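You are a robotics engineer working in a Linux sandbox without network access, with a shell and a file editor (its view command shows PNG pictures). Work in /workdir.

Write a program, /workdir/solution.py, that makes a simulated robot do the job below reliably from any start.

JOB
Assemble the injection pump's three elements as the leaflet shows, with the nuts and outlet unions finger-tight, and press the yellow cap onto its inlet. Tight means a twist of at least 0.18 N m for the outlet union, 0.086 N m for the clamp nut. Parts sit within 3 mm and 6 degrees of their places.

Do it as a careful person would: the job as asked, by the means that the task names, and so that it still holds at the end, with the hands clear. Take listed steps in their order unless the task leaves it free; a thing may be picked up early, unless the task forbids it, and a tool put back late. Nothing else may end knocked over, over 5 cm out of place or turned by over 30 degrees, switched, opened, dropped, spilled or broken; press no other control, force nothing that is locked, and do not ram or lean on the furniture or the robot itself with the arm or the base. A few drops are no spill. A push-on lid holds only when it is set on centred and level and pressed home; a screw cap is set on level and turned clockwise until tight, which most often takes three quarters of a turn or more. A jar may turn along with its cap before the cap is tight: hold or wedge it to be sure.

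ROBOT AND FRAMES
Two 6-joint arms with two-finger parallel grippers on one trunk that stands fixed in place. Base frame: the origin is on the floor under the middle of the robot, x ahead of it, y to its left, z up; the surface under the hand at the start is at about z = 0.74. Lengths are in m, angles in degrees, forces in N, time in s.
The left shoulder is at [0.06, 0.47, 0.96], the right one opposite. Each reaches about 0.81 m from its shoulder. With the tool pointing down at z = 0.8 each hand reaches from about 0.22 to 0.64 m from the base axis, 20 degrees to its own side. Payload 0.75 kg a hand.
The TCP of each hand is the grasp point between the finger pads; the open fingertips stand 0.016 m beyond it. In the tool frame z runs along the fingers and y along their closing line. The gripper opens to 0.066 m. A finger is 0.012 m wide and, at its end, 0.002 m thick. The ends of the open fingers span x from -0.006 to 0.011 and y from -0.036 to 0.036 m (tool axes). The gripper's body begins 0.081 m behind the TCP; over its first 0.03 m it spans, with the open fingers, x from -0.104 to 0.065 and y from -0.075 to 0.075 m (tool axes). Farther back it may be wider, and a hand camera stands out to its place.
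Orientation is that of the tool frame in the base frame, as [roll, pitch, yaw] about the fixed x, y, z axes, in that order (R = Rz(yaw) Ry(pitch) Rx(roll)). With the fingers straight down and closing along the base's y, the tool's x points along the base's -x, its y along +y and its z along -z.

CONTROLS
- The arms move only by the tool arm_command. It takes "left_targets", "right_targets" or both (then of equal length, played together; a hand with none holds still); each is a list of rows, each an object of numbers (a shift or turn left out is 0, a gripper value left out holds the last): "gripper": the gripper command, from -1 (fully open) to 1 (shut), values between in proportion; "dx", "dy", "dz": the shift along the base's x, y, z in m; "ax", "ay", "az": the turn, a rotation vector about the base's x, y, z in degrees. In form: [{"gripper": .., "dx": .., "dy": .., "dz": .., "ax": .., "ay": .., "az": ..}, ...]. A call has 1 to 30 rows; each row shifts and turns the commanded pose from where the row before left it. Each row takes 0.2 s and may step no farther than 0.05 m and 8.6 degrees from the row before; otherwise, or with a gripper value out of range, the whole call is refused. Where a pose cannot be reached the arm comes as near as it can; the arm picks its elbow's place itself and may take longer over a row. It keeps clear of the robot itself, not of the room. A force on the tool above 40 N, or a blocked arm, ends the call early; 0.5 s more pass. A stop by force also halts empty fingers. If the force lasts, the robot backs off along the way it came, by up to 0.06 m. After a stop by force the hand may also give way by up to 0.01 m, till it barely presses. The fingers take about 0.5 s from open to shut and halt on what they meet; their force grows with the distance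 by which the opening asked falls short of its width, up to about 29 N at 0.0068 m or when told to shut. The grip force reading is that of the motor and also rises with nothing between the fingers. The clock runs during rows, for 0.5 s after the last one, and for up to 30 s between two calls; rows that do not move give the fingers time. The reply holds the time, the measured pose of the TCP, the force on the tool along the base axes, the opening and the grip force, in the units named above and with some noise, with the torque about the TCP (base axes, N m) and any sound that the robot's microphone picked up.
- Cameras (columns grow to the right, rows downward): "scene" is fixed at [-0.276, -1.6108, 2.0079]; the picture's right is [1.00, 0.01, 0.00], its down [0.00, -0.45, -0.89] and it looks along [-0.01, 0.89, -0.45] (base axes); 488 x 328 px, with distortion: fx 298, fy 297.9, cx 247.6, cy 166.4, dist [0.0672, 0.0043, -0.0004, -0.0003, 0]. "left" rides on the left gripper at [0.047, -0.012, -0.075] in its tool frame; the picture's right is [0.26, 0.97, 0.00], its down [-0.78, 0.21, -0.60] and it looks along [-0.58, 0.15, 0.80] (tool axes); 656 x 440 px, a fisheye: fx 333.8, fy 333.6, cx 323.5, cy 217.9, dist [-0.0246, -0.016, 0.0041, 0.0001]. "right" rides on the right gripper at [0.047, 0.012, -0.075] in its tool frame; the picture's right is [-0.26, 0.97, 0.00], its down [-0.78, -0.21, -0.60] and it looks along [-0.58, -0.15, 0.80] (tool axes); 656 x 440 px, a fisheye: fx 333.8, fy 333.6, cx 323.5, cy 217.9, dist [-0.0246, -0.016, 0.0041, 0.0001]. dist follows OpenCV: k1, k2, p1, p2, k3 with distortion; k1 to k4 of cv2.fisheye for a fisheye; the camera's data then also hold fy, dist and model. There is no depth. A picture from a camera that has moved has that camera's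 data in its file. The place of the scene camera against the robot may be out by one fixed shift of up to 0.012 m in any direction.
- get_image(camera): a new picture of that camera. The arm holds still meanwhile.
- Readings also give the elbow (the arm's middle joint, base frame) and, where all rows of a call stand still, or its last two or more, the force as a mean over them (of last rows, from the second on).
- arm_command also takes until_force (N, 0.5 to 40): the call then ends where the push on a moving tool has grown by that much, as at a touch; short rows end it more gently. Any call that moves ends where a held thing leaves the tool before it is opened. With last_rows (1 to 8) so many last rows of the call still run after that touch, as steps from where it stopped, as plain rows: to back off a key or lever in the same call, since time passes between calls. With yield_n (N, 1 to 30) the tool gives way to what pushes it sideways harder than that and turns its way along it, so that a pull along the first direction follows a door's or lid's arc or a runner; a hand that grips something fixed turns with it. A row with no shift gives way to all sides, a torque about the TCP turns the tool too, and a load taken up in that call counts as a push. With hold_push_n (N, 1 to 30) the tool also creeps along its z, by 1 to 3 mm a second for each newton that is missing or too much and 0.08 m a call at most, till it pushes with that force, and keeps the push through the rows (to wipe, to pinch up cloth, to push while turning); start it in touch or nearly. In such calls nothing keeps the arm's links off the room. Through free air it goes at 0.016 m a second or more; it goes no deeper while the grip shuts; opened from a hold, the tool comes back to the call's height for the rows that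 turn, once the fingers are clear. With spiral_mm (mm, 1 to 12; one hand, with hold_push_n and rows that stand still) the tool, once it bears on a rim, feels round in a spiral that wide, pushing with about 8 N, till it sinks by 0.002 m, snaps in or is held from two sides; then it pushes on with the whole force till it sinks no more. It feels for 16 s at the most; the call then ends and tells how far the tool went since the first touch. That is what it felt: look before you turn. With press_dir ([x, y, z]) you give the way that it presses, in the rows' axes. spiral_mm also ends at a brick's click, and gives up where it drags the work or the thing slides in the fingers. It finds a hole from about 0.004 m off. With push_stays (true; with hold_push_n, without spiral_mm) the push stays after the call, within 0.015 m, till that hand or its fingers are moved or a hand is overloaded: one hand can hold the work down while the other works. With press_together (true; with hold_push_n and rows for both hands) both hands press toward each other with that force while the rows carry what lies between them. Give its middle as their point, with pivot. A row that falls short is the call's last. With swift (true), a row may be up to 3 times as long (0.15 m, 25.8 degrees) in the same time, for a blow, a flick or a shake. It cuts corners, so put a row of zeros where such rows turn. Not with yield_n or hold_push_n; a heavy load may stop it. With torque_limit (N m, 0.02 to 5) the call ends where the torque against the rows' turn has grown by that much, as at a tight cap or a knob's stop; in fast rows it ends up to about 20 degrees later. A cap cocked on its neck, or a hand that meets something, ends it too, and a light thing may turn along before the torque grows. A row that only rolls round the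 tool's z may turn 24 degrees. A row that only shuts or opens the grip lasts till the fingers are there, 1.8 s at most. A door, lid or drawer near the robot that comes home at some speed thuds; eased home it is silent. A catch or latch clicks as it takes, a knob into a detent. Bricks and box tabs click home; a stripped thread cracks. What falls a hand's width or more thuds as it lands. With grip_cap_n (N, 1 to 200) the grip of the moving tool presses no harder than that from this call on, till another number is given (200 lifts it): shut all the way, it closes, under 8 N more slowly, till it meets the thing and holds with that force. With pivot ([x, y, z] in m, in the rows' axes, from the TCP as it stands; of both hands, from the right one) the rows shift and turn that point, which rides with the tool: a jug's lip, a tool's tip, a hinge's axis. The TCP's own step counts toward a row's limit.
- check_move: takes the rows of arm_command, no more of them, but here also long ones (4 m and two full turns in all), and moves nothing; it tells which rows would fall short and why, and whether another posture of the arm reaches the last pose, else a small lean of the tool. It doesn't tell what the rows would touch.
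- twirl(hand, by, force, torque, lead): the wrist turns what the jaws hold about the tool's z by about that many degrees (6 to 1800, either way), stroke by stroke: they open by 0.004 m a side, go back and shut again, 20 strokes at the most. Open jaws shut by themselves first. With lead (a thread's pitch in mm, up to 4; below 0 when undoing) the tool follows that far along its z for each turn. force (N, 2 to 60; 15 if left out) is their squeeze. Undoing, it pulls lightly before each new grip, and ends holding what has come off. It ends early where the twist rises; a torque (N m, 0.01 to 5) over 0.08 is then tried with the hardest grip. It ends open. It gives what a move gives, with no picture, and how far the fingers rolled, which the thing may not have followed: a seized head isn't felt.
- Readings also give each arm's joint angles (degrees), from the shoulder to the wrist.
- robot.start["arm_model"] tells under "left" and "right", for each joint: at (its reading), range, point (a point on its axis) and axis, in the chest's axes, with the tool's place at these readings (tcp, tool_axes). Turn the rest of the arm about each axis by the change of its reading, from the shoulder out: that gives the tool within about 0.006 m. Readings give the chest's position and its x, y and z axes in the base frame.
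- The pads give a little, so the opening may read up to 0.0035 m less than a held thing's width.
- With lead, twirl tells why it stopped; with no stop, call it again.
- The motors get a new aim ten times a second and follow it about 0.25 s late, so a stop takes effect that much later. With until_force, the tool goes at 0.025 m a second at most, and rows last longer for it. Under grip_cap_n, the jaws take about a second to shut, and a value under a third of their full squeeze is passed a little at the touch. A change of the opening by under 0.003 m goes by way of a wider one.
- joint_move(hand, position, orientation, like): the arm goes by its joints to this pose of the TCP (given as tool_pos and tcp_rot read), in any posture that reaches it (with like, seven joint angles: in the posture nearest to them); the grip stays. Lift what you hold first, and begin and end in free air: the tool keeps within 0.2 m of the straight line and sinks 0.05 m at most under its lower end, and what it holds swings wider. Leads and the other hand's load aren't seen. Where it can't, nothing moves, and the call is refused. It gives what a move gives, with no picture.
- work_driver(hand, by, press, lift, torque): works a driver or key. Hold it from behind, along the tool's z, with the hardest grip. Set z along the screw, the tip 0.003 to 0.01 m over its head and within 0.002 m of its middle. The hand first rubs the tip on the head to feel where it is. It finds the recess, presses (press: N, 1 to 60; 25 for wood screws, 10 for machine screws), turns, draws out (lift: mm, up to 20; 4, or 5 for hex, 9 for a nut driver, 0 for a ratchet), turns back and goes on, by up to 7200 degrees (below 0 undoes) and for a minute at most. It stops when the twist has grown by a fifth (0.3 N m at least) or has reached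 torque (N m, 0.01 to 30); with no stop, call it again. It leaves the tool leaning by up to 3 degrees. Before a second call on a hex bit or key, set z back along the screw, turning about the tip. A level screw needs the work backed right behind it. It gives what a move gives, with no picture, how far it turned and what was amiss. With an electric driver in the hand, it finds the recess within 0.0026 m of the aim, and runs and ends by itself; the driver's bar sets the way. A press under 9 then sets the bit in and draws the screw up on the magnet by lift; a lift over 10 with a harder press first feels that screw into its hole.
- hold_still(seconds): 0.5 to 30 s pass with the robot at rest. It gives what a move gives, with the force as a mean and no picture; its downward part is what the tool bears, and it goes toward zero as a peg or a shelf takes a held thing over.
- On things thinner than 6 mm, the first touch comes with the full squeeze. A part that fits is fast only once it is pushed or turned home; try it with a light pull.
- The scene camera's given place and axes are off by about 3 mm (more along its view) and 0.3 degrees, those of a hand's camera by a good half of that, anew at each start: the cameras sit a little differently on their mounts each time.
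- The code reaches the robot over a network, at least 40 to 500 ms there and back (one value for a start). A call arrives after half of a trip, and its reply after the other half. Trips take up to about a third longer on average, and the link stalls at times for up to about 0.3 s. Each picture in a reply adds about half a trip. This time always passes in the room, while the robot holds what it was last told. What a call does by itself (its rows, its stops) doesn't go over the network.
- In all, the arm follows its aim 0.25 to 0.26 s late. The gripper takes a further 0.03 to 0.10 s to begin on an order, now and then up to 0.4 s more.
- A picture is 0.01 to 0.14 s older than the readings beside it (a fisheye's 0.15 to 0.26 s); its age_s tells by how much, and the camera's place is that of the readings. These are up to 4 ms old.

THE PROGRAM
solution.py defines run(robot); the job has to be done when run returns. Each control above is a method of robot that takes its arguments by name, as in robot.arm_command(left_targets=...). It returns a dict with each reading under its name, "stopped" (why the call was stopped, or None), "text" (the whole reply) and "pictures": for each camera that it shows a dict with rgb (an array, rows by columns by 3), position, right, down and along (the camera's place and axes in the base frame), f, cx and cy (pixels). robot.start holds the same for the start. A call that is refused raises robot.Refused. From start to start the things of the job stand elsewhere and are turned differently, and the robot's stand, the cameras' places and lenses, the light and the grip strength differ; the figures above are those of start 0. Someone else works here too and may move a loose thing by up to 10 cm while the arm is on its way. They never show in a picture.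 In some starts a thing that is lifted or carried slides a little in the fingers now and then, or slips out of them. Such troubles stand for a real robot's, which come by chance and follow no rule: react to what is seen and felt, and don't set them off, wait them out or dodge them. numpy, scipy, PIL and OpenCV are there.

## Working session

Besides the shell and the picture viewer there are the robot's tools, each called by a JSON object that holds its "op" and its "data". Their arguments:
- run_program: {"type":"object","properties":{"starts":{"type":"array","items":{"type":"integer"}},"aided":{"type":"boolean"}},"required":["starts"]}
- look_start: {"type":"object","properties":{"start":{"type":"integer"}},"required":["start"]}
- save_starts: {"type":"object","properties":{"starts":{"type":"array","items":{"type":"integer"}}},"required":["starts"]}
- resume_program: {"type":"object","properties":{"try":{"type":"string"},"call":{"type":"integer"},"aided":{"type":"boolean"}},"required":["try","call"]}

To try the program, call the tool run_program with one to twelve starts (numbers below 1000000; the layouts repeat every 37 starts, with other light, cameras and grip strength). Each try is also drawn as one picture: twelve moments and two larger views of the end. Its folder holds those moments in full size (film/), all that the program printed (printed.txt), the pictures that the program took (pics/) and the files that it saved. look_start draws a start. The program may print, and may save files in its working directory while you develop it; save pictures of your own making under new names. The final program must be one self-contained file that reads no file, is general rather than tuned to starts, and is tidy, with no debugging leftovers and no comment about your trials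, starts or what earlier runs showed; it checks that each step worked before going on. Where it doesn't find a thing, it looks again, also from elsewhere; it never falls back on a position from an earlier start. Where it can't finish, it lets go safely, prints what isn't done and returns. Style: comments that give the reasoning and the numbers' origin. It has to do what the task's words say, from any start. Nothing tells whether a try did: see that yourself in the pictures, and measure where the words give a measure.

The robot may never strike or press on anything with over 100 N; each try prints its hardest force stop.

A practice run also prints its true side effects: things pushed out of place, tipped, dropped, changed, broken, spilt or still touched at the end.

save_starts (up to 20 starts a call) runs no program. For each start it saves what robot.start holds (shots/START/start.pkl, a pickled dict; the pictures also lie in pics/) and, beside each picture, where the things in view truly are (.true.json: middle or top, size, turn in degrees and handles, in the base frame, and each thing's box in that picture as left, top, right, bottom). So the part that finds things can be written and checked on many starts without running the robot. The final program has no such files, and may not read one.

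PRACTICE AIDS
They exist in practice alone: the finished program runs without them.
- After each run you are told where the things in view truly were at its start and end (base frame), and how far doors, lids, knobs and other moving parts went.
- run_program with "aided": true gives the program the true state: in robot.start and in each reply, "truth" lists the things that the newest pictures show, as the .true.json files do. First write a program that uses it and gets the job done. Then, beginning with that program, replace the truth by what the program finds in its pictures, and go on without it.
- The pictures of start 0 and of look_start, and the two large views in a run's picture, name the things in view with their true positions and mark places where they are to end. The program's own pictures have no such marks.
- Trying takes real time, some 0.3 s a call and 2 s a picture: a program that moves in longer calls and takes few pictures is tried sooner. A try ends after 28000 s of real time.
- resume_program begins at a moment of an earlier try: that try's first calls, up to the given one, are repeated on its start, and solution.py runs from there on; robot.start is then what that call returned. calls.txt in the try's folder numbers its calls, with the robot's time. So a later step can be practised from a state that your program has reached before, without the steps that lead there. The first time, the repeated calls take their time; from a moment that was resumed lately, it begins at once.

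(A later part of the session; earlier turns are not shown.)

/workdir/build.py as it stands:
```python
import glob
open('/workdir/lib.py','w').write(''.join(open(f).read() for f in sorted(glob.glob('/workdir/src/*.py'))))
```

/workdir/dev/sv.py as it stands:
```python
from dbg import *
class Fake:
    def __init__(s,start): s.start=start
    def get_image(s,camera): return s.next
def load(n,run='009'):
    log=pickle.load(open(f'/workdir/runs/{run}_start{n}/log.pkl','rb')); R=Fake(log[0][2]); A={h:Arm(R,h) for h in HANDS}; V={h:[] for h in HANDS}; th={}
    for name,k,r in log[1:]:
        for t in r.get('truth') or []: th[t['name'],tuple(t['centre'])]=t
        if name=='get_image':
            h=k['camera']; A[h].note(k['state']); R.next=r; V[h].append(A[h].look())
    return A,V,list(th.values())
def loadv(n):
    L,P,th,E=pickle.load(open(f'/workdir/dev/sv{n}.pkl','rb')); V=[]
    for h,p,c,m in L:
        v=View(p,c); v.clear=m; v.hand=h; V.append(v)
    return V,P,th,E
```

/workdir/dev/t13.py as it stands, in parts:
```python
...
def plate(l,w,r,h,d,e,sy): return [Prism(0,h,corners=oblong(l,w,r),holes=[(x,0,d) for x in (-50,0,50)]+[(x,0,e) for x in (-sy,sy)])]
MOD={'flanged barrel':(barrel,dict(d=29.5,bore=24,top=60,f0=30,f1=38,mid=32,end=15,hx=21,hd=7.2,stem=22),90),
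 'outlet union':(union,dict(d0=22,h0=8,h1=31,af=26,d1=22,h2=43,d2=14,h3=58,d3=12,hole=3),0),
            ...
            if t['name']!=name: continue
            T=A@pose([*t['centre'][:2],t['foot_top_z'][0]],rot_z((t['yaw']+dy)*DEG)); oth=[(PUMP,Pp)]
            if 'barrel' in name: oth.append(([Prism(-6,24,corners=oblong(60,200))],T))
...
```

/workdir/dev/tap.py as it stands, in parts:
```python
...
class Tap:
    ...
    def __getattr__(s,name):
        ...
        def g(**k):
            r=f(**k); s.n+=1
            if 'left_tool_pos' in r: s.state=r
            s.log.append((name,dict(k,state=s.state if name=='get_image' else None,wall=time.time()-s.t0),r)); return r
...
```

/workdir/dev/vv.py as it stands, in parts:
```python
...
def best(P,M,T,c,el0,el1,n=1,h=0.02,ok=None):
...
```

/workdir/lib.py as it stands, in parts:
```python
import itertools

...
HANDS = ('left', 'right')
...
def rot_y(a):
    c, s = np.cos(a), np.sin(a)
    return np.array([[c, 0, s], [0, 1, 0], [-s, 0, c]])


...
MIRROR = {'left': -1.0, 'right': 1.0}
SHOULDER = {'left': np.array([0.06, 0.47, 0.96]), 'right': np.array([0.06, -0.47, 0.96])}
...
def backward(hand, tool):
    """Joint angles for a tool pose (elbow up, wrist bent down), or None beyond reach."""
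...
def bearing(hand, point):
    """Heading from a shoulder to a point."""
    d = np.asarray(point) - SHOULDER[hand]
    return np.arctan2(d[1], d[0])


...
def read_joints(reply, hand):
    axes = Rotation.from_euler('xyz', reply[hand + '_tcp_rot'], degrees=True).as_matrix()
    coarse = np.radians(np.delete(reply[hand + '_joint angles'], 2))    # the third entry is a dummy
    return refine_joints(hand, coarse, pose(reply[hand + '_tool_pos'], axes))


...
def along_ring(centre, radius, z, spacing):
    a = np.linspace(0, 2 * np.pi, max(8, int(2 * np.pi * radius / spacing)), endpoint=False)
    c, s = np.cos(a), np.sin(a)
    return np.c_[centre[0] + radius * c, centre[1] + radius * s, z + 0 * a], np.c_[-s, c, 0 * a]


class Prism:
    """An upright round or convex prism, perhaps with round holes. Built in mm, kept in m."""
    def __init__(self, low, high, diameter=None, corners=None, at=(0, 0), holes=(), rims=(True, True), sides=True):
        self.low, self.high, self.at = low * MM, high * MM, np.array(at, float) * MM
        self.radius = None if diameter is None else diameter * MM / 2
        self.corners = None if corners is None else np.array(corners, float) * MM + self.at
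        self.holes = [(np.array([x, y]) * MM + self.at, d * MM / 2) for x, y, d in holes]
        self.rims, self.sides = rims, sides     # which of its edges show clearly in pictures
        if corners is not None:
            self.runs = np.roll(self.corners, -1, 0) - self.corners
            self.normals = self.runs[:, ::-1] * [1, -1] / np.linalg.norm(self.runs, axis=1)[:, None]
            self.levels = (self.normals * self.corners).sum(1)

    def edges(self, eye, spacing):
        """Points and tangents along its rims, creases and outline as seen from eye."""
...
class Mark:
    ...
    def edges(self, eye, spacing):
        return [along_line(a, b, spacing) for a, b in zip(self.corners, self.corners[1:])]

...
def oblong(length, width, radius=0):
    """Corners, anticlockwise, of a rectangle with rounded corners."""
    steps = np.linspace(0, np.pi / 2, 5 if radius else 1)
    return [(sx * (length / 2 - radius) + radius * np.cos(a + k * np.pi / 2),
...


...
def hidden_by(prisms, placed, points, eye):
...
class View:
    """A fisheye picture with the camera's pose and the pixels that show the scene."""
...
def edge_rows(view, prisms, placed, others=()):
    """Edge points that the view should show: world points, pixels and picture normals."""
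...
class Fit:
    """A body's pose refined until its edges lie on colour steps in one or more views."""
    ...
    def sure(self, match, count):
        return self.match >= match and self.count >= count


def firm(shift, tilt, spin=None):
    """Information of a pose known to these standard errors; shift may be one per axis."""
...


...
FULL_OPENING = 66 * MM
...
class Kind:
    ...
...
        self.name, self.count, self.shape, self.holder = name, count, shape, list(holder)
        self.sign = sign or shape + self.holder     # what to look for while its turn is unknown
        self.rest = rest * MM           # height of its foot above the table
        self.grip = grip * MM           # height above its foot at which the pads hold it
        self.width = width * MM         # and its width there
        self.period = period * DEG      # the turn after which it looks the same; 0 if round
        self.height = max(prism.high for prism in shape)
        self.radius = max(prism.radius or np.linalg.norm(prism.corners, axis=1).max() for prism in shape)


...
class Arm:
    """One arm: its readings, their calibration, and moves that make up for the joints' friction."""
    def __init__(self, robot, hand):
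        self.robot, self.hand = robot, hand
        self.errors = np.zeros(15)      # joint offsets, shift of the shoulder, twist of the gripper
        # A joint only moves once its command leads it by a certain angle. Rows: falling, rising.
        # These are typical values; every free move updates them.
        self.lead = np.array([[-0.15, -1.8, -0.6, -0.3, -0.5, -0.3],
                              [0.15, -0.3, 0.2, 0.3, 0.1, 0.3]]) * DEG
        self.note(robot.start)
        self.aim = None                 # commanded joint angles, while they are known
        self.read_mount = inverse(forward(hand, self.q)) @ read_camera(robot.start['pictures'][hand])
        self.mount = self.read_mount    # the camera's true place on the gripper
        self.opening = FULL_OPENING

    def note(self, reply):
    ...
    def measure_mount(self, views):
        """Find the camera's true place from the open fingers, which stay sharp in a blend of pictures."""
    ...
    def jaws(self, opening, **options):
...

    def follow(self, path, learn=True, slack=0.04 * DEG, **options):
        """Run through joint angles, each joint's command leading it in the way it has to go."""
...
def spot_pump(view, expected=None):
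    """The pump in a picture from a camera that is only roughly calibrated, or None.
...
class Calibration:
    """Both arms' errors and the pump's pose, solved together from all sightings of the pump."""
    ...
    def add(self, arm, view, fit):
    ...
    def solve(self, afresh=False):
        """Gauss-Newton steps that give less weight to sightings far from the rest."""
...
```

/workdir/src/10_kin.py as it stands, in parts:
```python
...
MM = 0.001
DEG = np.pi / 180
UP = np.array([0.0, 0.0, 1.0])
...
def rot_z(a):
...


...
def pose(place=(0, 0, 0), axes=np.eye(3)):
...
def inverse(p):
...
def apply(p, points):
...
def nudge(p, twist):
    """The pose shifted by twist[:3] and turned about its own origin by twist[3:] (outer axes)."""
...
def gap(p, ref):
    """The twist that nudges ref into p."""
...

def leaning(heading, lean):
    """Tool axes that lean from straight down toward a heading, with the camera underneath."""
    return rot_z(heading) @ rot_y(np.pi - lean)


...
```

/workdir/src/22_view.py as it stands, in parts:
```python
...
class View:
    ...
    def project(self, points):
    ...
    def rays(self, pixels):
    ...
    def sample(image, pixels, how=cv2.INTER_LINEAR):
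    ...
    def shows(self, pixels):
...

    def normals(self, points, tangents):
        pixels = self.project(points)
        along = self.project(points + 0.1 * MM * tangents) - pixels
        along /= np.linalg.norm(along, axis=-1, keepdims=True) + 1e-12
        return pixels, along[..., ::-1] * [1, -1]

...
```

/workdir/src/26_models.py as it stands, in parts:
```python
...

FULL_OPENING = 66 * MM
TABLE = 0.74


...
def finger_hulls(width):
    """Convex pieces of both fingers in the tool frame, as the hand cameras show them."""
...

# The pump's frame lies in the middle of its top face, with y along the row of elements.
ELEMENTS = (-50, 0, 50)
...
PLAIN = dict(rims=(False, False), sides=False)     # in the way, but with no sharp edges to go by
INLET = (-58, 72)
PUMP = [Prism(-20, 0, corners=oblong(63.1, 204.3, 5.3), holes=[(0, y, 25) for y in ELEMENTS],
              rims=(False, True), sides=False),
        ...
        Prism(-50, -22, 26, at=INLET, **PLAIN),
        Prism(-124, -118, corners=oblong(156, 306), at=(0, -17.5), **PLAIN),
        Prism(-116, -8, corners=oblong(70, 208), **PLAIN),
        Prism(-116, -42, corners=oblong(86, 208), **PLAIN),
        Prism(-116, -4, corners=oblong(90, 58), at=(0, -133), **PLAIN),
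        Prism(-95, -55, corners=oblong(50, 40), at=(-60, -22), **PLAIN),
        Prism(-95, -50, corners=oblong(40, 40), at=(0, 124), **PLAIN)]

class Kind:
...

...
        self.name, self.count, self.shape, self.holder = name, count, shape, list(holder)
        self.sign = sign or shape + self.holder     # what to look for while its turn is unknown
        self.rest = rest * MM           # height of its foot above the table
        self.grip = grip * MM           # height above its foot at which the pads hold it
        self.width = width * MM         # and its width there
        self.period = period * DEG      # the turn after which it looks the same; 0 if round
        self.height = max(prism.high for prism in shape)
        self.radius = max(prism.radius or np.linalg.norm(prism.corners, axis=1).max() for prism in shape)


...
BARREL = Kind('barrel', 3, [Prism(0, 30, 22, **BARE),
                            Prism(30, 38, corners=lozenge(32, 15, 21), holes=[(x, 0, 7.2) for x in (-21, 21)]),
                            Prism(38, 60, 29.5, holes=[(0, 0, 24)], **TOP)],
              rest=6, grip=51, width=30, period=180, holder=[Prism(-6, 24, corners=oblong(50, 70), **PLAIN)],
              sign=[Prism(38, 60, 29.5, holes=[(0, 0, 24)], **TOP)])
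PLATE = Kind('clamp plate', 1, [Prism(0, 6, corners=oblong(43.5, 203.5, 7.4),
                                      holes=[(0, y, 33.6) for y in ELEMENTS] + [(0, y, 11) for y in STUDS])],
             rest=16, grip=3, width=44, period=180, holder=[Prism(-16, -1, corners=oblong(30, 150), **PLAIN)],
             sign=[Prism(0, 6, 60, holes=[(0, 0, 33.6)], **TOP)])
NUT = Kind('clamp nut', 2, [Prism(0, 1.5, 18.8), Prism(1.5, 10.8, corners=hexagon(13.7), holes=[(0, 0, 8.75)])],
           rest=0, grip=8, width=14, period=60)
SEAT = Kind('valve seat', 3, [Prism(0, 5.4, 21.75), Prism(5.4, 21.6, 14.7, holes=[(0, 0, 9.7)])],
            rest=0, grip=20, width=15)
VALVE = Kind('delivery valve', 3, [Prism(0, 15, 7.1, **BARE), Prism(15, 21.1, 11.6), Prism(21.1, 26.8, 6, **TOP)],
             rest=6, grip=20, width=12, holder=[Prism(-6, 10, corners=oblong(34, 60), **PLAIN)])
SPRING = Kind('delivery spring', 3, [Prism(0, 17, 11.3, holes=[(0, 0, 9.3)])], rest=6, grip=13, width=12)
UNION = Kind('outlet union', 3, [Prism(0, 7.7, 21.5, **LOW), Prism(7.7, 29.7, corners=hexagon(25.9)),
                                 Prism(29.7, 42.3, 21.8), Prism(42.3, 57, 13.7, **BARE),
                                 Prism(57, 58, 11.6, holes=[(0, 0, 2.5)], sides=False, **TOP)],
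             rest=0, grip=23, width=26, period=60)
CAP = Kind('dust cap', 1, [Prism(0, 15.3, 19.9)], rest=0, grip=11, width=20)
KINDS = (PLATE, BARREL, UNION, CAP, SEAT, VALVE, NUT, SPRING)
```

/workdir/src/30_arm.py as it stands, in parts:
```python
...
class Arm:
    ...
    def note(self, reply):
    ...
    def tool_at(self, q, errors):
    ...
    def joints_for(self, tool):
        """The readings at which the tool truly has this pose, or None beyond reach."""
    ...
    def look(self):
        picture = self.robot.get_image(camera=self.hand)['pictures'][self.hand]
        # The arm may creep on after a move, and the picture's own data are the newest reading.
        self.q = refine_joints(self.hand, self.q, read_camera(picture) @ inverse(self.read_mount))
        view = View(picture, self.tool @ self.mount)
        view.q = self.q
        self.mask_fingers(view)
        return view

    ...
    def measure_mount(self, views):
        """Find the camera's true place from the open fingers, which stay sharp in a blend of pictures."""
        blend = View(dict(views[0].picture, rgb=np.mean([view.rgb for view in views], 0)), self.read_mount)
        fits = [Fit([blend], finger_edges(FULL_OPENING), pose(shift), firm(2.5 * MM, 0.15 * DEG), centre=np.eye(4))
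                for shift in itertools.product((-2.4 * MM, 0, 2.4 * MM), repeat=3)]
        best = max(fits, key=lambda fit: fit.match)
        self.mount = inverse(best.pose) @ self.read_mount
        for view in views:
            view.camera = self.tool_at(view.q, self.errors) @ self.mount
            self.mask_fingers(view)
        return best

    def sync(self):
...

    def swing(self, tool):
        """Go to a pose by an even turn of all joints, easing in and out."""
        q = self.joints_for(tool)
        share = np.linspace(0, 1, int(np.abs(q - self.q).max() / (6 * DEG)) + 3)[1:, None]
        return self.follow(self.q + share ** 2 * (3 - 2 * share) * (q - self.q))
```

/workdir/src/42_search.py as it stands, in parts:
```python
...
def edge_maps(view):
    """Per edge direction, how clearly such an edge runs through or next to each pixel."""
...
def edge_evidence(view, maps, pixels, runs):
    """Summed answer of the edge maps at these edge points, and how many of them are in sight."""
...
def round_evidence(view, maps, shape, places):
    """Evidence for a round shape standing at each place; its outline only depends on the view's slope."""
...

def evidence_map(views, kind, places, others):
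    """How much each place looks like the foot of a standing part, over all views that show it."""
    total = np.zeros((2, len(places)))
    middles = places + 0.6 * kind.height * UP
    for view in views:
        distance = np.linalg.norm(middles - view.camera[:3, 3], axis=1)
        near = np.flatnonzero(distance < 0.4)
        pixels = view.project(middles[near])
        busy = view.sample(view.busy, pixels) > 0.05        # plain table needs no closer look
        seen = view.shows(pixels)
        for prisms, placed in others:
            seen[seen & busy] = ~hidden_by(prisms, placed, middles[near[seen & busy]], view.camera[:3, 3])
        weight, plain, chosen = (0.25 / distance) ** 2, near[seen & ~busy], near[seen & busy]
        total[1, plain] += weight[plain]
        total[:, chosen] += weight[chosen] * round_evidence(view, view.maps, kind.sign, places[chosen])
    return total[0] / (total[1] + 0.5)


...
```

View /workdir/pics/m1.png

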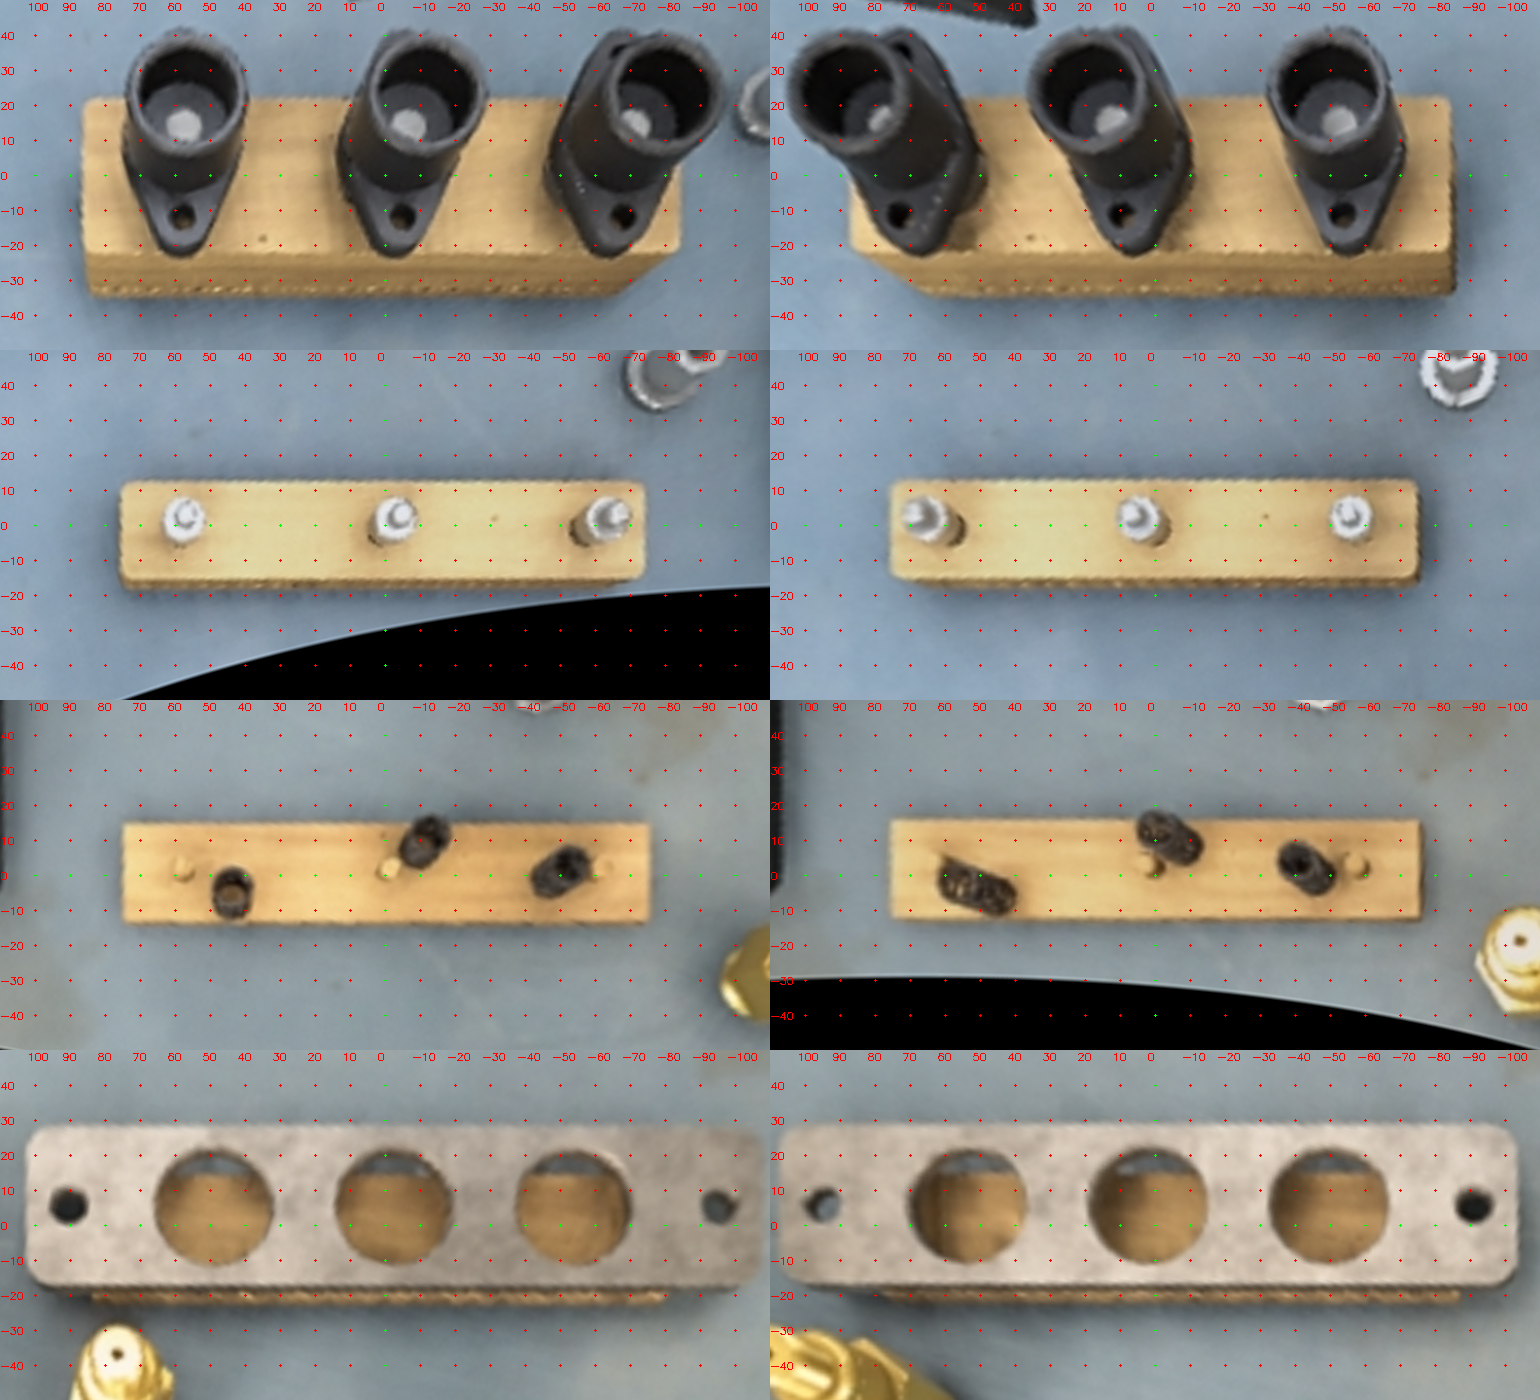

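```bash
cd /workdir; python3 - <<'E'
s=open('src/26_models.py').read()
s=s.replace('''# The pump's frame lies''','''def gripper_points(opening):
    """Points all over the gripper's edges in the tool frame, to test for room."""
    boxes = [((-22, 22), (-75, 75), (-103, -78)),       # rail
             ((35, 66), (-28, 28), (-105, -72)),        # hand camera, on either hand
             ((-125, -40), (-25, 25), (-145, -92)),     # housing on the other side
             ((-42, 25), (-30, 30), (-200, -103))]      # wrist
    hulls = finger_hulls(opening) + [np.array(list(itertools.product(*box))) * MM for box in boxes]
    points = np.vstack([np.linspace(a, b, int(np.linalg.norm(b - a) / (7 * MM)) + 2)
                        for hull in hulls for a, b in itertools.combinations(hull, 2)])
    cells = points / np.where(points[:, 2:] > -25 * MM, 3 * MM, 12 * MM)
    return points[np.unique(np.round(cells), axis=0, return_index=True)[1]]


# The pump's frame lies''')
s=s.replace("FULL_OPENING = 66 * MM\n","FULL_OPENING = 66 * MM\nPAD = np.array([3.5, 0, 13]) * MM       # the middle of the fingertips, where they pinch\n")
s=s.replace('''def __init__(self, name, count, shape, rest, grip, width, period=0, holder=(), sign=None):''','''def __init__(self, name, count, shape, rest, grip, width, look, period=0, holder=(), sign=None):''')
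s=s.replace('''        self.period = period''','''        self.look = np.array(look)      # ranges of its warmth and brightness, see Scan.tint
        self.period = period''')
s=s.replace("rest=6, grip=51, width=30, period=180, holder=[Prism(-6, 24, corners=oblong(50, 70), **PLAIN)]","rest=6, grip=49, width=30, look=((-1, 1), (-3, -0.7)), period=180,\n              holder=[Prism(-6, 24, corners=oblong(45, 58), **PLAIN)]")
s=s.replace("rest=16, grip=3, width=44, period=180, holder=[Prism(-16, -1, corners=oblong(30, 150), **PLAIN)]","rest=16, grip=4, width=44, look=((-1, 2), (-1, 1)), period=180,\n             holder=[Prism(-16, -1, corners=oblong(36, 160), **PLAIN)]")
s=s.replace("rest=0, grip=8, width=14,","rest=0, grip=9, width=14, look=((-0.2, 0.35), (-0.4, 0.5)),")
s=s.replace("rest=0, grip=20, width=15)","rest=0, grip=19, width=15, look=((-0.2, 0.35), (-0.4, 0.5)))")
s=s.replace("rest=6, grip=20, width=12, holder=[Prism(-6, 10, corners=oblong(34, 60), **PLAIN)])","rest=6, grip=19.5, width=12, look=((-0.2, 0.55), (-0.1, 1)),\n             holder=[Prism(-6, 10, corners=oblong(28, 36), **PLAIN)])")
s=s.replace("rest=6, grip=13, width=12)","rest=6, grip=13, width=12,\n              look=((-0.2, 0.9), (-2, -0.35)))")
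s=s.replace("rest=0, grip=23, width=26,","rest=0, grip=22, width=26, look=((0.45, 3), (-0.5, 1)),")
s=s.replace("rest=0, grip=11, width=20)","rest=0, grip=10, width=20, look=((0.45, 3), (0.05, 1)))")
s=s.replace("KINDS = (PLATE, BARREL, UNION, CAP, SEAT, VALVE, NUT, SPRING)","# In the order of search: what is found easily is kept out of the search for the rest.\nKINDS = (BARREL, UNION, PLATE, CAP, SEAT, NUT, SPRING, VALVE)")
open('src/26_models.py','w').write(s)
s=open('src/30_arm.py').read()
s=s.replace('''        picture = self.robot.get_image''','''        # A picture is up to 0.26 s older than its readings, so the arm must have come to rest.
        self.note(self.robot.hold_still(seconds=0.7))
        picture = self.robot.get_image''')
s=s.replace("        return best\n","        return best.match > 0.8\n")
a=s.index("    def swing")
s=s[:a]+'''    def line(self, tool, step=10 * MM):
        """Joint angles along a straight line to a pose, easing in and out; None if out of reach."""
        here = self.tool
        whole = gap(tool, here)
        count = int(1.5 * max(np.linalg.norm(whole[:3]) / step, np.linalg.norm(whole[3:]) / (5 * DEG))) + 2
        path = [self.joints_for(nudge(here, share * whole)) for share in eased(count)]
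        return None if any(q is None for q in path) else path

    def steer(self, tool, point):
        """Joint angles for a pose nearby that put one point of the tool (tool frame) most exactly.

        The waist moves the tool in steps of about 1 mm; the wrist makes up for less than that."""
        q = self.joints_for(tool)
        if q is None or abs(q[0] - self.q[0]) > 0.25 * DEG:
            return q
        weight = np.repeat([1 / (0.1 * MM), 1 / (0.5 * DEG)], 3)
        wanted, q[0] = tool @ pose(point), self.q[0]
        here = self.tool_at(q, self.errors) @ pose(point)
        slope = np.array([gap(self.tool_at(q + d, self.errors) @ pose(point), here) for d in np.eye(6)[1:] * 1e-5]).T / 1e-5
        q[1:] += np.linalg.lstsq(slope * weight[:, None], gap(wanted, here) * weight, rcond=None)[0]
        return q


'''
open('src/30_arm.py','w').write(s)
s=open('src/10_kin.py').read()
s=s.replace('''def leaning(''','''def eased(count):
    """Shares of a way, up to 1, that begin and end slowly."""
    share = np.arange(1, count + 1) / count
    return share ** 2 * (3 - 2 * share)


def leaning(''')
open('src/10_kin.py','w').write(s)
s=open('src/42_search.py').read()
a=s.index('def evidence_map')
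s=s[:a]+'''class Part:
    def __init__(self, kind, placed):
        self.kind, self.pose = kind, placed


STANDING = firm([3 * MM, 3 * MM, 1 * MM], 0.2 * DEG, 6 * DEG)      # what is known of a part just spotted


class Scan:
    """A search of the table in a set of views."""

    CELL = 2.5 * MM

    def __init__(self, views, pump, low=(0.28, -0.58), high=(0.76, 0.58)):
        self.views, self.maps = views, {view: edge_maps(view) for view in views}
        self.busy = {view: cv2.blur(maps.max(0), (17, 17)) for view, maps in self.maps.items()}
        axes = [np.arange(a, b, self.CELL) for a, b in zip(low, high)]
        self.grid = np.stack(np.meshgrid(*axes, [TABLE], indexing='ij'), -1)[:, :, 0]
        self.others = [(PUMP_BODY, pump)]
        self.free = np.ones(self.grid.shape[:2], bool)
        self.exclude(PUMP_BODY, pump)

    def exclude(self, prisms, placed):
        flat = apply(inverse(placed), self.grid) * [1, 1, 0]
        for prism in prisms:
            self.free &= prism.distance(flat + prism.low * UP) > 5 * MM

    def evidence(self, kind, places):
        """How much each place looks like the foot of a standing part, over all views that show it."""
        total = np.zeros((2, len(places)))
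        middles = places + 0.6 * kind.height * UP
        for view in self.views:
            eye = view.camera[:3, 3]
            distance = np.linalg.norm(middles - eye, axis=1)
            near = np.flatnonzero(distance < 0.4)
            pixels = view.project(middles[near])
            seen, busy = view.shows(pixels), view.sample(self.busy[view], pixels) > 0.06
            plain, chosen = near[seen & ~busy], near[seen & busy]       # plain table needs no closer look
            for prisms, placed in self.others:
                chosen = chosen[~hidden_by(prisms, placed, middles[chosen], eye)]
            weight = (0.25 / distance) ** 2
            total[1, plain] += weight[plain]
            total[:, chosen] += weight[chosen] * round_evidence(view, self.maps[view], kind.sign, places[chosen])
        return total[0] / (total[1] + 0.5)

    def best_turn(self, views, kind, place):
        """The pose at this place whose turn suits the edges in the views best."""
        def evidence(placed):
            total = np.zeros(2)
            for view in views:
                _, pixels, normals = edge_rows(view, kind.shape + kind.holder, placed)
                if len(pixels):
                    total += edge_evidence(view, self.maps[view], pixels, normals[:, ::-1] * [1, -1]) * len(pixels)
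            return total[0] / (total[1] + 20)

        turns = np.arange(0, max(kind.period, DEG), max(2.5 * MM / kind.radius, 2 * DEG))
        return max((pose(place, rot_z(yaw)) for yaw in turns), key=evidence)

    def find(self, kind, count):
        """Up to count parts of a kind, the most convincing first."""
        score = np.zeros(self.free.shape)
        score[self.free] = self.evidence(kind, self.grid[self.free] + kind.rest * UP)
        peaks = np.argwhere((score == cv2.dilate(score, np.ones((7, 7)))) & (score > 0.07))
        rated = []
        for peak in map(tuple, peaks[np.argsort(-score[tuple(peaks.T)])][:count + 5]):
            place = self.grid[peak] + kind.rest * UP
            middle = place + 0.6 * kind.height * UP
            views = sorted((view for view in self.views if view.shows(view.project(middle[None]))[0]),
                           key=lambda view: np.linalg.norm(view.camera[:3, 3] - middle))[:3]
            if views and colour_suits(views, kind, pose(place)):
                fit = Fit(views, kind.shape + kind.holder, self.best_turn(views[:2], kind, place), STANDING,
                          self.others, reaches=(4, 3, 2))
                if fit.sure(0.42, 15):
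                    rated.append((fit.match + score[peak], fit.pose, peak))
        found = []
        for _, placed, peak in sorted(rated, key=lambda entry: -entry[0]):
            if self.free[peak] and len(found) < count:
                found.append(Part(kind, placed))
                self.exclude(kind.shape + kind.holder, placed)
        return found


def tint(views, kind, placed):
    """Warmth (red against blue) and brightness of a part, as logarithms relative to the table."""
    ring = along_ring((0, 0), 0.33 * kind.width, 0, 1)[0]
    points = apply(placed, np.vstack([ring + share * kind.height * UP for share in (0.6, 0.85)]))
    colours = [np.zeros((0, 3))]
    for view in views:
        pixels = view.project(points)
        colours.append(np.log((view.sample(view.smooth, pixels)[view.shows(pixels)] + 8) / (view.table_colour() + 8)))
    red, green, blue = np.vstack(colours).T
    return (np.percentile(red - blue, 100 if kind is CAP else 50), np.median(green)) if len(red) else (np.nan, np.nan)


def colour_suits(views, kind, placed):
    values = tint(views, kind, placed)
    return bool(((kind.look[:, 0] < values) & (values < kind.look[:, 1])).all())


'''
open('src/42_search.py','w').write(s)
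s=open('src/26_models.py').read()
s=s.replace('''        Prism(-124, -118, corners=oblong(156, 306), at=(0, -17.5), **PLAIN),
        Prism(-116, -8, corners=oblong(70, 208), **PLAIN),
        Prism(-116, -42, corners=oblong(86, 208), **PLAIN),
        Prism(-116, -4, corners=oblong(90, 58), at=(0, -133), **PLAIN),
        Prism(-95, -55, corners=oblong(50, 40), at=(-60, -22), **PLAIN),
        Prism(-95, -50, corners=oblong(40, 40), at=(0, 124), **PLAIN)]''','''        *PUMP_BODY]''').replace('''PUMP = [Prism(-20''','''PUMP_BODY = [Prism(-124, -118, corners=oblong(156, 306), at=(0, -17.5), **PLAIN),
             Prism(-116, -8, corners=oblong(70, 208), **PLAIN),
             Prism(-116, -42, corners=oblong(86, 208), **PLAIN),
             Prism(-116, -4, corners=oblong(90, 58), at=(0, -133), **PLAIN),
             Prism(-95, -55, corners=oblong(50, 40), at=(-60, -22), **PLAIN),
             Prism(-95, -50, corners=oblong(40, 40), at=(0, 124), **PLAIN)]
PUMP = [Prism(-20''')
open('src/26_models.py','w').write(s)
s=open('src/22_view.py').read()
s=s.replace('''    def normals(''','''    def table_colour(self):
        """The commonest colour where the picture looks down on the table's level."""
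        pixels = np.mgrid[0:self.rgb.shape[1]:12, 0:self.rgb.shape[0]:12].reshape(2, -1).T
        pixels = pixels[self.shows(pixels) & (self.rays(pixels)[:, 2] < -0.45)]
        colours = self.sample(self.smooth, pixels)
        coolness = np.log((colours[:, 2] + 8) / (colours[:, 0] + 8))
        return np.median(colours[coolness >= np.median(coolness)], 0)

    def normals(''')
open('src/22_view.py','w').write(s)
E
python3 build.py
cat > /tmp/c.py <<'E'
import sys; sys.path[:0]=['/workdir','/workdir/dev']
from sv import *
import time
NAME={'flanged barrel':'barrel'}
for n in eval(sys.argv[1]):
    V,P,th,E=loadv(n); V=[v for i,v in enumerate(V) if i%11<7]
    t=time.time(); S=Scan(V,P); o=[]
    for k in KINDS:
        F=S.find(k,k.count)
        good=[any(np.linalg.norm(np.array(t['centre'][:2])-p.pose[:2,3]+(P[:2,3]-[.565,.03]))<0.011 and NAME.get(t['name'],t['name'])==k.name for t in th) for p in F]
        if sum(good)<k.count: o.append((k.name,good))
        for p in F:
            vs=sorted((v for v in V if v.shows(v.project(p.pose[None,:3,3]))[0]),key=lambda v:np.linalg.norm(v.camera[:3,3]-p.pose[:3,3]))[:3]
            print('T',k.name.split()[-1],*tint(vs,k,p.pose))
    print(n,o,'%.1f'%(time.time()-t))
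E
python3 /tmp/c.py "range(0,5)" > /tmp/o1 & python3 /tmp/c.py "range(5,10)" > /tmp/o2; wait; cat /tmp/o1 /tmp/o2 | grep -v ^T;  cat /tmp/o1 /tmp/o2 | grep ^T | python3 -c "
import sys,numpy as np
D={}
for l in sys.stdin: a=l.split(); D.setdefault(a[1],[]).append([float(a[2]),float(a[3])])
for k,v in D.items(): print(k,np.min(v,0).round(2),np.max(v,0).round(2))"
```

```text
0 [] 21.2
1 [] 25.4
2 [] 22.9
3 [('delivery valve', [True, True])] 17.8
4 [] 16.8
5 [] 19.9
6 [] 22.3
7 [] 21.3
8 [] 21.9
9 [] 17.3
barrel [ 0.24 -1.35] [ 0.32 -1.11]
union [ 0.51 -0.  ] [1.01 0.35]
plate [ 0.48 -0.48] [ 0.6  -0.26]
cap [1.2  0.23] [1.7  0.42]
seat [ 0.13 -0.22] [0.24 0.15]
nut [ 0.08 -0.04] [0.23 0.22]
spring [ 0.23 -0.87] [ 0.54 -0.58]
valve [0.19 0.14] [0.31 0.27]
```

```bash
cd /workdir
cat > src/50_bench.py <<'E'
# ---------------------------------------------------------------- the bench: what stands where, and ways between

class Trouble(Exception):
    """A step did not work out."""


def room(points, bodies):
    """Per set of points (last axes: points, xyz), the distance to the table or the nearest body."""
    least = points[..., 2] - TABLE
    for prisms, placed in bodies:
        solid = [prism for prism in prisms if isinstance(prism, Prism)]
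        reach = max(np.linalg.norm(prism.at) + prism.extent for prism in solid) + 30 * MM
        near = ((points[..., 2] < placed[2, 3] + max(prism.high for prism in solid) + 30 * MM)
                & (np.linalg.norm(points[..., :2] - placed[:2, 3], axis=-1) < reach))
        if near.any():
            local = apply(inverse(placed), points[near])
            least[near] = np.minimum.reduce([least[near]] + [prism.distance(local) for prism in solid])
    return np.minimum(least.min(-1), 30 * MM)


def comfortable(q):
    """Whether a posture keeps off the joint stops, the straight elbow and the straight wrist."""
    return q is not None and bool(np.all((q > np.radians([-160, -95, 33, -165, 12, -165]))
                                         & (q < np.radians([160, 66, 170, 165, 120, 165]))))


def facing(target, heading, lean, roll, distance):
    """A tool pose from which the camera sees the target just below the fingertips."""
    axes = leaning(heading, lean) @ rot_z(roll)
    return pose(target - axes @ (distance * rot_y(-18 * DEG)[:, 2] + [0.047, 0, -0.075]), axes)


class Bench:
    """What the robot knows of the table, and moves that keep clear of it all."""

    def __init__(self, robot):
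        self.arms = {hand: Arm(robot, hand) for hand in HANDS}
        self.calibration = Calibration(self.arms.values())
        self.loose, self.racks = [], []
        self.built = []                 # parts on the pump, with poses in the pump's frame
        self.active = None

    @property
    def pump(self):
        return self.calibration.pump

    def assembly(self, pump):
        return [(PUMP, pump)] + [(part.kind.shape, pump @ part.pose) for part in self.built]

    def bodies(self, but=None):
        return ((self.assembly(self.pump) if self.pump is not None else []) + self.racks
                + [(part.kind.shape, part.pose) for part in self.loose if part is not but])

    def room_along(self, arm, tools, opening, but=None):
        points = gripper_points(round(opening, 3))
        if arm.held:
            points = np.vstack([points, apply(arm.held.pose, arm.held.kind.points)])
        return room(np.array([apply(tool, points) for tool in tools]), self.bodies(but))

    def use(self, hand):
        """The arm of this hand, once the other one is out of its way."""
        if self.active != hand:
            self.active = hand
            self.park(self.arms[HANDS[hand == 'left']])
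        return self.arms[hand]

    def park(self, arm):
        self.travel(arm, pose(SHOULDER[arm.hand] * [0, 0.9, 0] + [0.28, 0, TABLE + 0.29], leaning(0, 0)))

    def travel(self, arm, tool, opening=None):
        """Swing to a pose by the joints, in as high an arc as it takes to clear everything."""
        goal, start = arm.joints_for(tool), arm.q
        if goal is None:
            raise Trouble('a pose is out of reach')
        widest = max(arm.width, opening or 0)
        for rise in np.array([0, 3, 6, 10, 15, 21, 28]) * DEG:
            share = eased(int((np.abs(goal - start).max() + 2 * rise) / (6 * DEG)) + 4)[:, None]
            across = share ** 2 * (3 - 2 * share) if rise else share
            path = start + across * (goal - start) - rise * np.sin(np.pi * share) * np.eye(6)[1]
            tools = [arm.tool_at(q, arm.errors) for q in np.vstack([start, path])]
            free = self.room_along(arm, tools, widest)
            places = np.array([each[:3, 3] for each in tools])
            # 25 mm of room for the arm's lag, except near the ends, where it moves slowly.
            needed = np.minimum.reduce([free[end] - 2 * MM + 0.2 * np.linalg.norm(places - places[end], axis=1)
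                                        for end in (0, -1)])
            if np.all(free >= np.minimum(needed, 25 * MM)):
                break
        arm.opening = arm.opening if opening is None else opening
        if not arm.follow(path):
            raise Trouble('the arm was stopped on its way')

    def survey_poses(self, hand, shifted=False):
        """Views from 0.2 m over the arm's side of the table: high enough for the tallest thing."""
        side = -MIRROR[hand]
        spots = [(0.38, 0.22, 0), (0.38, 0.39, 0), (0.48, 0.39, 5), (0.58, 0.39, 12), (0.58, 0.22, 15), (0.48, 0.21, 5)]
        if shifted:
            spots = [(0.33, 0.08, 0), (0.33, 0.3, 0), (0.42, 0.49, 0), (0.56, 0.48, 10), (0.62, 0.31, 20), (0.52, 0.3, 5)]
        return [pose([x, side * y, TABLE + 0.21], leaning(0, lean * DEG)) for x, y, lean in spots]

    def pictures(self, arm, tools):
        views = []
        for tool in tools:
            self.travel(arm, tool, FULL_OPENING)
            views.append(arm.look())
        return views

    def sight_pump(self, arm, view):
        """Calibrate on one more picture of the bare pump."""
        view.camera = arm.tool_at(view.q, arm.errors) @ arm.mount
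        fit = spot_pump(view, self.pump)
        if fit:
            self.calibration.add(arm, view, fit)
            self.calibration.solve(afresh=True)
        return bool(fit)

    def calibrate(self, hand):
        """Survey one side of the table and calibrate that arm on the pump. Gives the survey's views."""
        arm, side = self.use(hand), -MIRROR[hand]
        views = self.pictures(arm, self.survey_poses(hand))
        if not arm.measure_mount(views):
            views += self.pictures(arm, self.survey_poses(hand, shifted=True))
            arm.measure_mount(views)
        views += self.pictures(arm, [pose([0.38, 0.07 * side, TABLE + 0.23], leaning(0, 0))])
        for x, y, heading in ((0.47, 0.1, -15), (0.4, 0.05, -30), (0.5, 0.25, -10), (0.5, 0, -35)):
            if self.pump is None:
                tool = pose([x, y * side, TABLE + 0.28], leaning(heading * side * DEG, 27 * DEG))
                self.sight_pump(arm, self.pictures(arm, [tool])[0])
        if self.pump is None:
            raise Trouble('the pump was not found')
        # Widely different wrist postures tell the joints' offsets apart.
        middle, missed, seen = self.pump[:3, 3], [], 0
        for swing, lean, roll in ((0, 35, -35), (28, 44, 0), (-18, 46, -10), (-25, 38, 30), (15, 38, 30), (10, 42, -20)):
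            tool = facing(middle, bearing(hand, middle) + side * swing * DEG, lean * DEG, side * roll * DEG, 0.215)
            if seen < 4 and comfortable(arm.joints_for(tool)):
                missed += self.pictures(arm, [tool])
                # A picture that gave nothing may do so now that the camera's pose is known better.
                left = [view for view in missed[::-1] if not self.sight_pump(arm, view)]
                seen, missed = seen + len(missed) - len(left), left
        if seen < 3:
            raise Trouble('the %s arm could not be calibrated on the pump' % hand)
        return views

    def survey(self):
        views = {hand: self.calibrate(hand) for hand in HANDS}
        for hand, arm in self.arms.items():
            for view in views[hand]:
                view.camera = arm.tool_at(view.q, arm.errors) @ arm.mount
        self.search(Scan(views['left'] + views['right'], self.pump), KINDS)

    def search(self, scan, kinds):
        """Add the parts of these kinds that are still unaccounted for."""
        for prisms, placed in [(part.kind.shape + part.kind.holder, part.pose) for part in self.loose]:
            scan.exclude(prisms, placed)
        for kind in kinds:
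            known = self.loose + self.built + [arm.held for arm in self.arms.values() if arm.held]
            missing = kind.count - sum(part.kind is kind for part in known)
            for part in scan.find(kind, missing) if missing > 0 else []:
                self.loose.append(part)
                if kind.holder:
                    self.racks.append((kind.holder, pose(part.pose[:3, 3], part.pose[:3, :3])))


E
python3 - <<'E'
s=open('/workdir/src/20_shape.py').read()
s=s.replace('''        if corners is not None:
            self.runs''','''        self.extent = self.radius or np.linalg.norm(self.corners - self.at, axis=1).max()
        if corners is not None:
            self.runs''')
open('/workdir/src/20_shape.py','w').write(s)
s=open('/workdir/src/26_models.py').read()
s=s.replace('''        self.radius = max(prism.radius or np.linalg.norm(prism.corners, axis=1).max() for prism in shape)
''','''        self.radius = max(prism.extent for prism in shape)
        self.points = np.vstack([points for prism in shape for points, _ in prism.edges(UP + [1, 0, 0], 6 * MM)]
                                + [along_ring((0, 0), shape[0].radius or MM, 0, 6 * MM)[0]])
''').replace("def gripper_points","@functools.lru_cache\ndef gripper_points")
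open('/workdir/src/26_models.py','w').write(s)
s=open('/workdir/src/10_kin.py').read()
s=s.replace("import itertools","import functools\nimport itertools")
open('/workdir/src/10_kin.py','w').write(s)
s=open('/workdir/src/30_arm.py').read()
s=s.replace("        self.opening = FULL_OPENING\n","        self.opening = FULL_OPENING     # as commanded\n        self.held = None                # the part in the jaws, with its pose in the tool frame\n")
open('/workdir/src/30_arm.py','w').write(s)
E
cat > dev/harness.py <<'E'
import sys; sys.path[:0]=['/workdir','/workdir/dev']
import pickle,time,io,os,json,traceback
import lib
from lib import *
np.set_printoptions(precision=2,suppress=True,linewidth=170)
U6=np.repeat([1000,1/DEG],3)
class Tap:
    """logs every call; pictures go to separate files"""
    def __init__(s,robot,n=0):
        s._r=robot; s.start=robot.start; s.Refused=robot.Refused; s.log=[]; s.t0=time.time(); s.state=robot.start; s.n=n; s.truth={}; s.wait=0; s.pics=0
    def __getattr__(s,name):
        f=getattr(s._r,name)
        def g(**k):
            t=time.time(); r=f(**k); s.n+=1; s.wait+=time.time()-t
            if 'left_tool_pos' in r: s.state=r
            if name=='get_image': s.last=r; s.pics+=1
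            s.log.append((s.n,name,k,{a:b for a,b in r.items() if a not in('pictures','text') or (a=='text' and r.get('stopped'))},time.time()-t)); return r
        return g
    def save(s): pickle.dump(s.log,open('log.pkl','wb')); print('wall %.0f (robot %.0f) calls %d pics %d'%(time.time()-s.t0,s.wait,s.n,s.pics))
KN={k.name:k for k in KINDS}
def pid(o):
    if isinstance(o,Tap): return 'robot'
    if isinstance(o,Kind): return 'kind:'+o.name
class P(pickle.Pickler): persistent_id=staticmethod(pid)
def dump(o,f):
    with open(f,'wb') as h: P(h).dump(o)
def undump(f,robot=None):
    u=pickle.Unpickler(open(f,'rb')); u.persistent_load=lambda p: robot if p=='robot' else KN[p[5:]]; return u.load()
def checkpoint(job,name,R): dump((R.n,job),'ck_%s.pkl'%name); print('== ck',name,'call',R.n,'t',R.state.get('t'))
def resume(robot):
    """finds the checkpoint whose joint readings match robot.start"""
    import glob
    if not robot.start.get('t'): return Tap(robot),None,None
    for f in sorted(glob.glob('/workdir/runs/*/ck_*.pkl'),key=os.path.getmtime,reverse=True)[:1500]:
        R=Tap(robot)
        try: n,job=undump(f,R)
        except Exception: continue
        rep=max((a.reply for a in job.arms.values()),key=lambda r:r['t'])
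        if abs(rep['t']-robot.start['t'])<0.35 and all(np.abs(np.array(rep[h+'_tool_pos'])-robot.start[h+'_tool_pos']).max()<0.003 for h in HANDS):
            R.n=n; print('resumed from',f); return R,job,os.path.basename(f)[3:-4]
    raise SystemExit('no checkpoint for t=%s'%robot.start['t'])
_look=Arm.look
def look(self):
    v=_look(self); R=self.robot
    if isinstance(R,Tap):
        v.n=R.n; v.truth=R.last.get('truth')
        os.makedirs('v',exist_ok=True); dump(dict(hand=self.hand,picture=v.picture,camera=v.camera,clear=np.packbits(v.clear),q=v.q,tool=self.tool,width=self.width,held=self.held,truth=v.truth,mount=self.mount),'v/%04d.pkl'%R.n)
    return v
Arm.look=look
def loadview(run,n):
    import glob
    d=undump(glob.glob(f'/workdir/runs/{run}*/v/%04d.pkl'%n)[0]); v=View(d['picture'],d['camera']); v.clear=np.unpackbits(d['clear']).reshape(440,656)
    for k in ('hand','q','tool','width','held','truth','mount'): setattr(v,k,d[k])
    v.n=n; return v
def viewlist(run):
    import glob
    return sorted(int(os.path.basename(f)[:4]) for f in glob.glob(f'/workdir/runs/{run}*/v/*.pkl'))
def truth(v,name):
    return [(t['centre'],t['yaw'],t.get('tilt'),t['foot_top_z']) for t in (v.truth or []) if name.split()[-1] in t['name'].split()[-1]]
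E
python3 build.py
cat > solution.py <<'E'
import sys; sys.path[:0]=['/workdir','/workdir/dev']
from harness import *
def run(robot):
    R=Tap(robot)
    try:
        B=Bench(R); B.survey()
        print(B.pump[:3,3],np.array([np.linalg.norm(m) for m in B.calibration.misses]).round(1))
        print([(p.kind.name.split()[-1],(p.pose[:3,3]*1000).round().astype(int).tolist()) for p in B.loose],len(B.loose))
        B.use('left'); B.arms['left'].jaws(FULL_OPENING)
        checkpoint(B,'survey',R)
    finally: R.save()
E
python3 - <<'E'
import sys; sys.path[:0]=['/workdir','/workdir/dev']
from harness import *
print(len(gripper_points(0.066)),[len(k.points) for k in KINDS])
P=np.array([.565,.03,.864])
for hand in HANDS:
    side=-MIRROR[hand]
    for swing, lean, roll in ((0, 35, -35), (28, 44, 0), (-18, 46, -10), (-25, 38, 30), (15, 38, 30), (10, 42, -20)):
        T=facing(P, bearing(hand, P) + side * swing * DEG, lean * DEG, side * roll * DEG, 0.215); q=backward(hand,T); print(T[:3,3],q/DEG,comfortable(q))
    for x, y, heading in ((0.47, 0.1, -15), (0.4, 0.05, -30), (0.5, 0.25, -10), (0.5, 0, -35)):
        print(comfortable(backward(hand,pose([x, y * side, TABLE + 0.28], leaning(heading * side * DEG, 27 * DEG)))))
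    print([comfortable(backward(hand,T)) for s in (0,1) for T in Bench.survey_poses(None,hand,s)])
E
```

```text
866 [164, 120, 324, 36, 73, 73, 46, 42]
[0.49 0.08 0.96] [42.43 24.68 81.38 -1.25 38.95 37.09] True
[0.46 0.05 0.94] [ 55.1   27.35  84.49 -44.36  41.71  69.09] True
[0.51 0.12 0.94] [ 31.31  22.37  94.52  45.29  28.12 -51.78] True
[0.54 0.12 0.96] [ 29.25  29.31  75.99  30.36  46.89 -82.35] True
[0.49 0.08 0.96] [ 46.85  24.04  84.73 -21.28  37.01   3.93] True
[0.48 0.08 0.95] [ 47.17  21.98  91.46 -23.54  27.7   53.21] True
True
True
True
False
[True, True, True, True, True, True, True, True, True, True, True, True]
[ 0.5  -0.02  0.96] [45.97 33.04 67.38 -1.03 44.59 36.76] True
[0.47 0.   0.94] [ 57.64  35.02  71.23 -39.93  45.15  62.5 ] True
[ 0.51 -0.06  0.94] [ 35.79  29.42  82.7   39.01  31.16 -44.16] True
[ 0.54 -0.06  0.96] [ 33.8   38.06  60.79  27.23  52.12 -77.24] True
[ 0.49 -0.02  0.96] [ 50.03  32.01  71.39 -18.67  41.9    0.38] True
[ 0.48 -0.02  0.95] [ 50.31  29.38  79.2  -19.82  32.04  48.7 ] True
True
True
True
False
[True, True, True, True, True, True, True, True, True, True, True, True]
```

```bash
cd /workdir; sed -i 's/(0.5, 0.25, -10), (0.5, 0, -35))/(0.5, 0.25, -10), (0.45, -0.02, -45))/' src/50_bench.py; python3 build.py
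```

```text
(no output)
```

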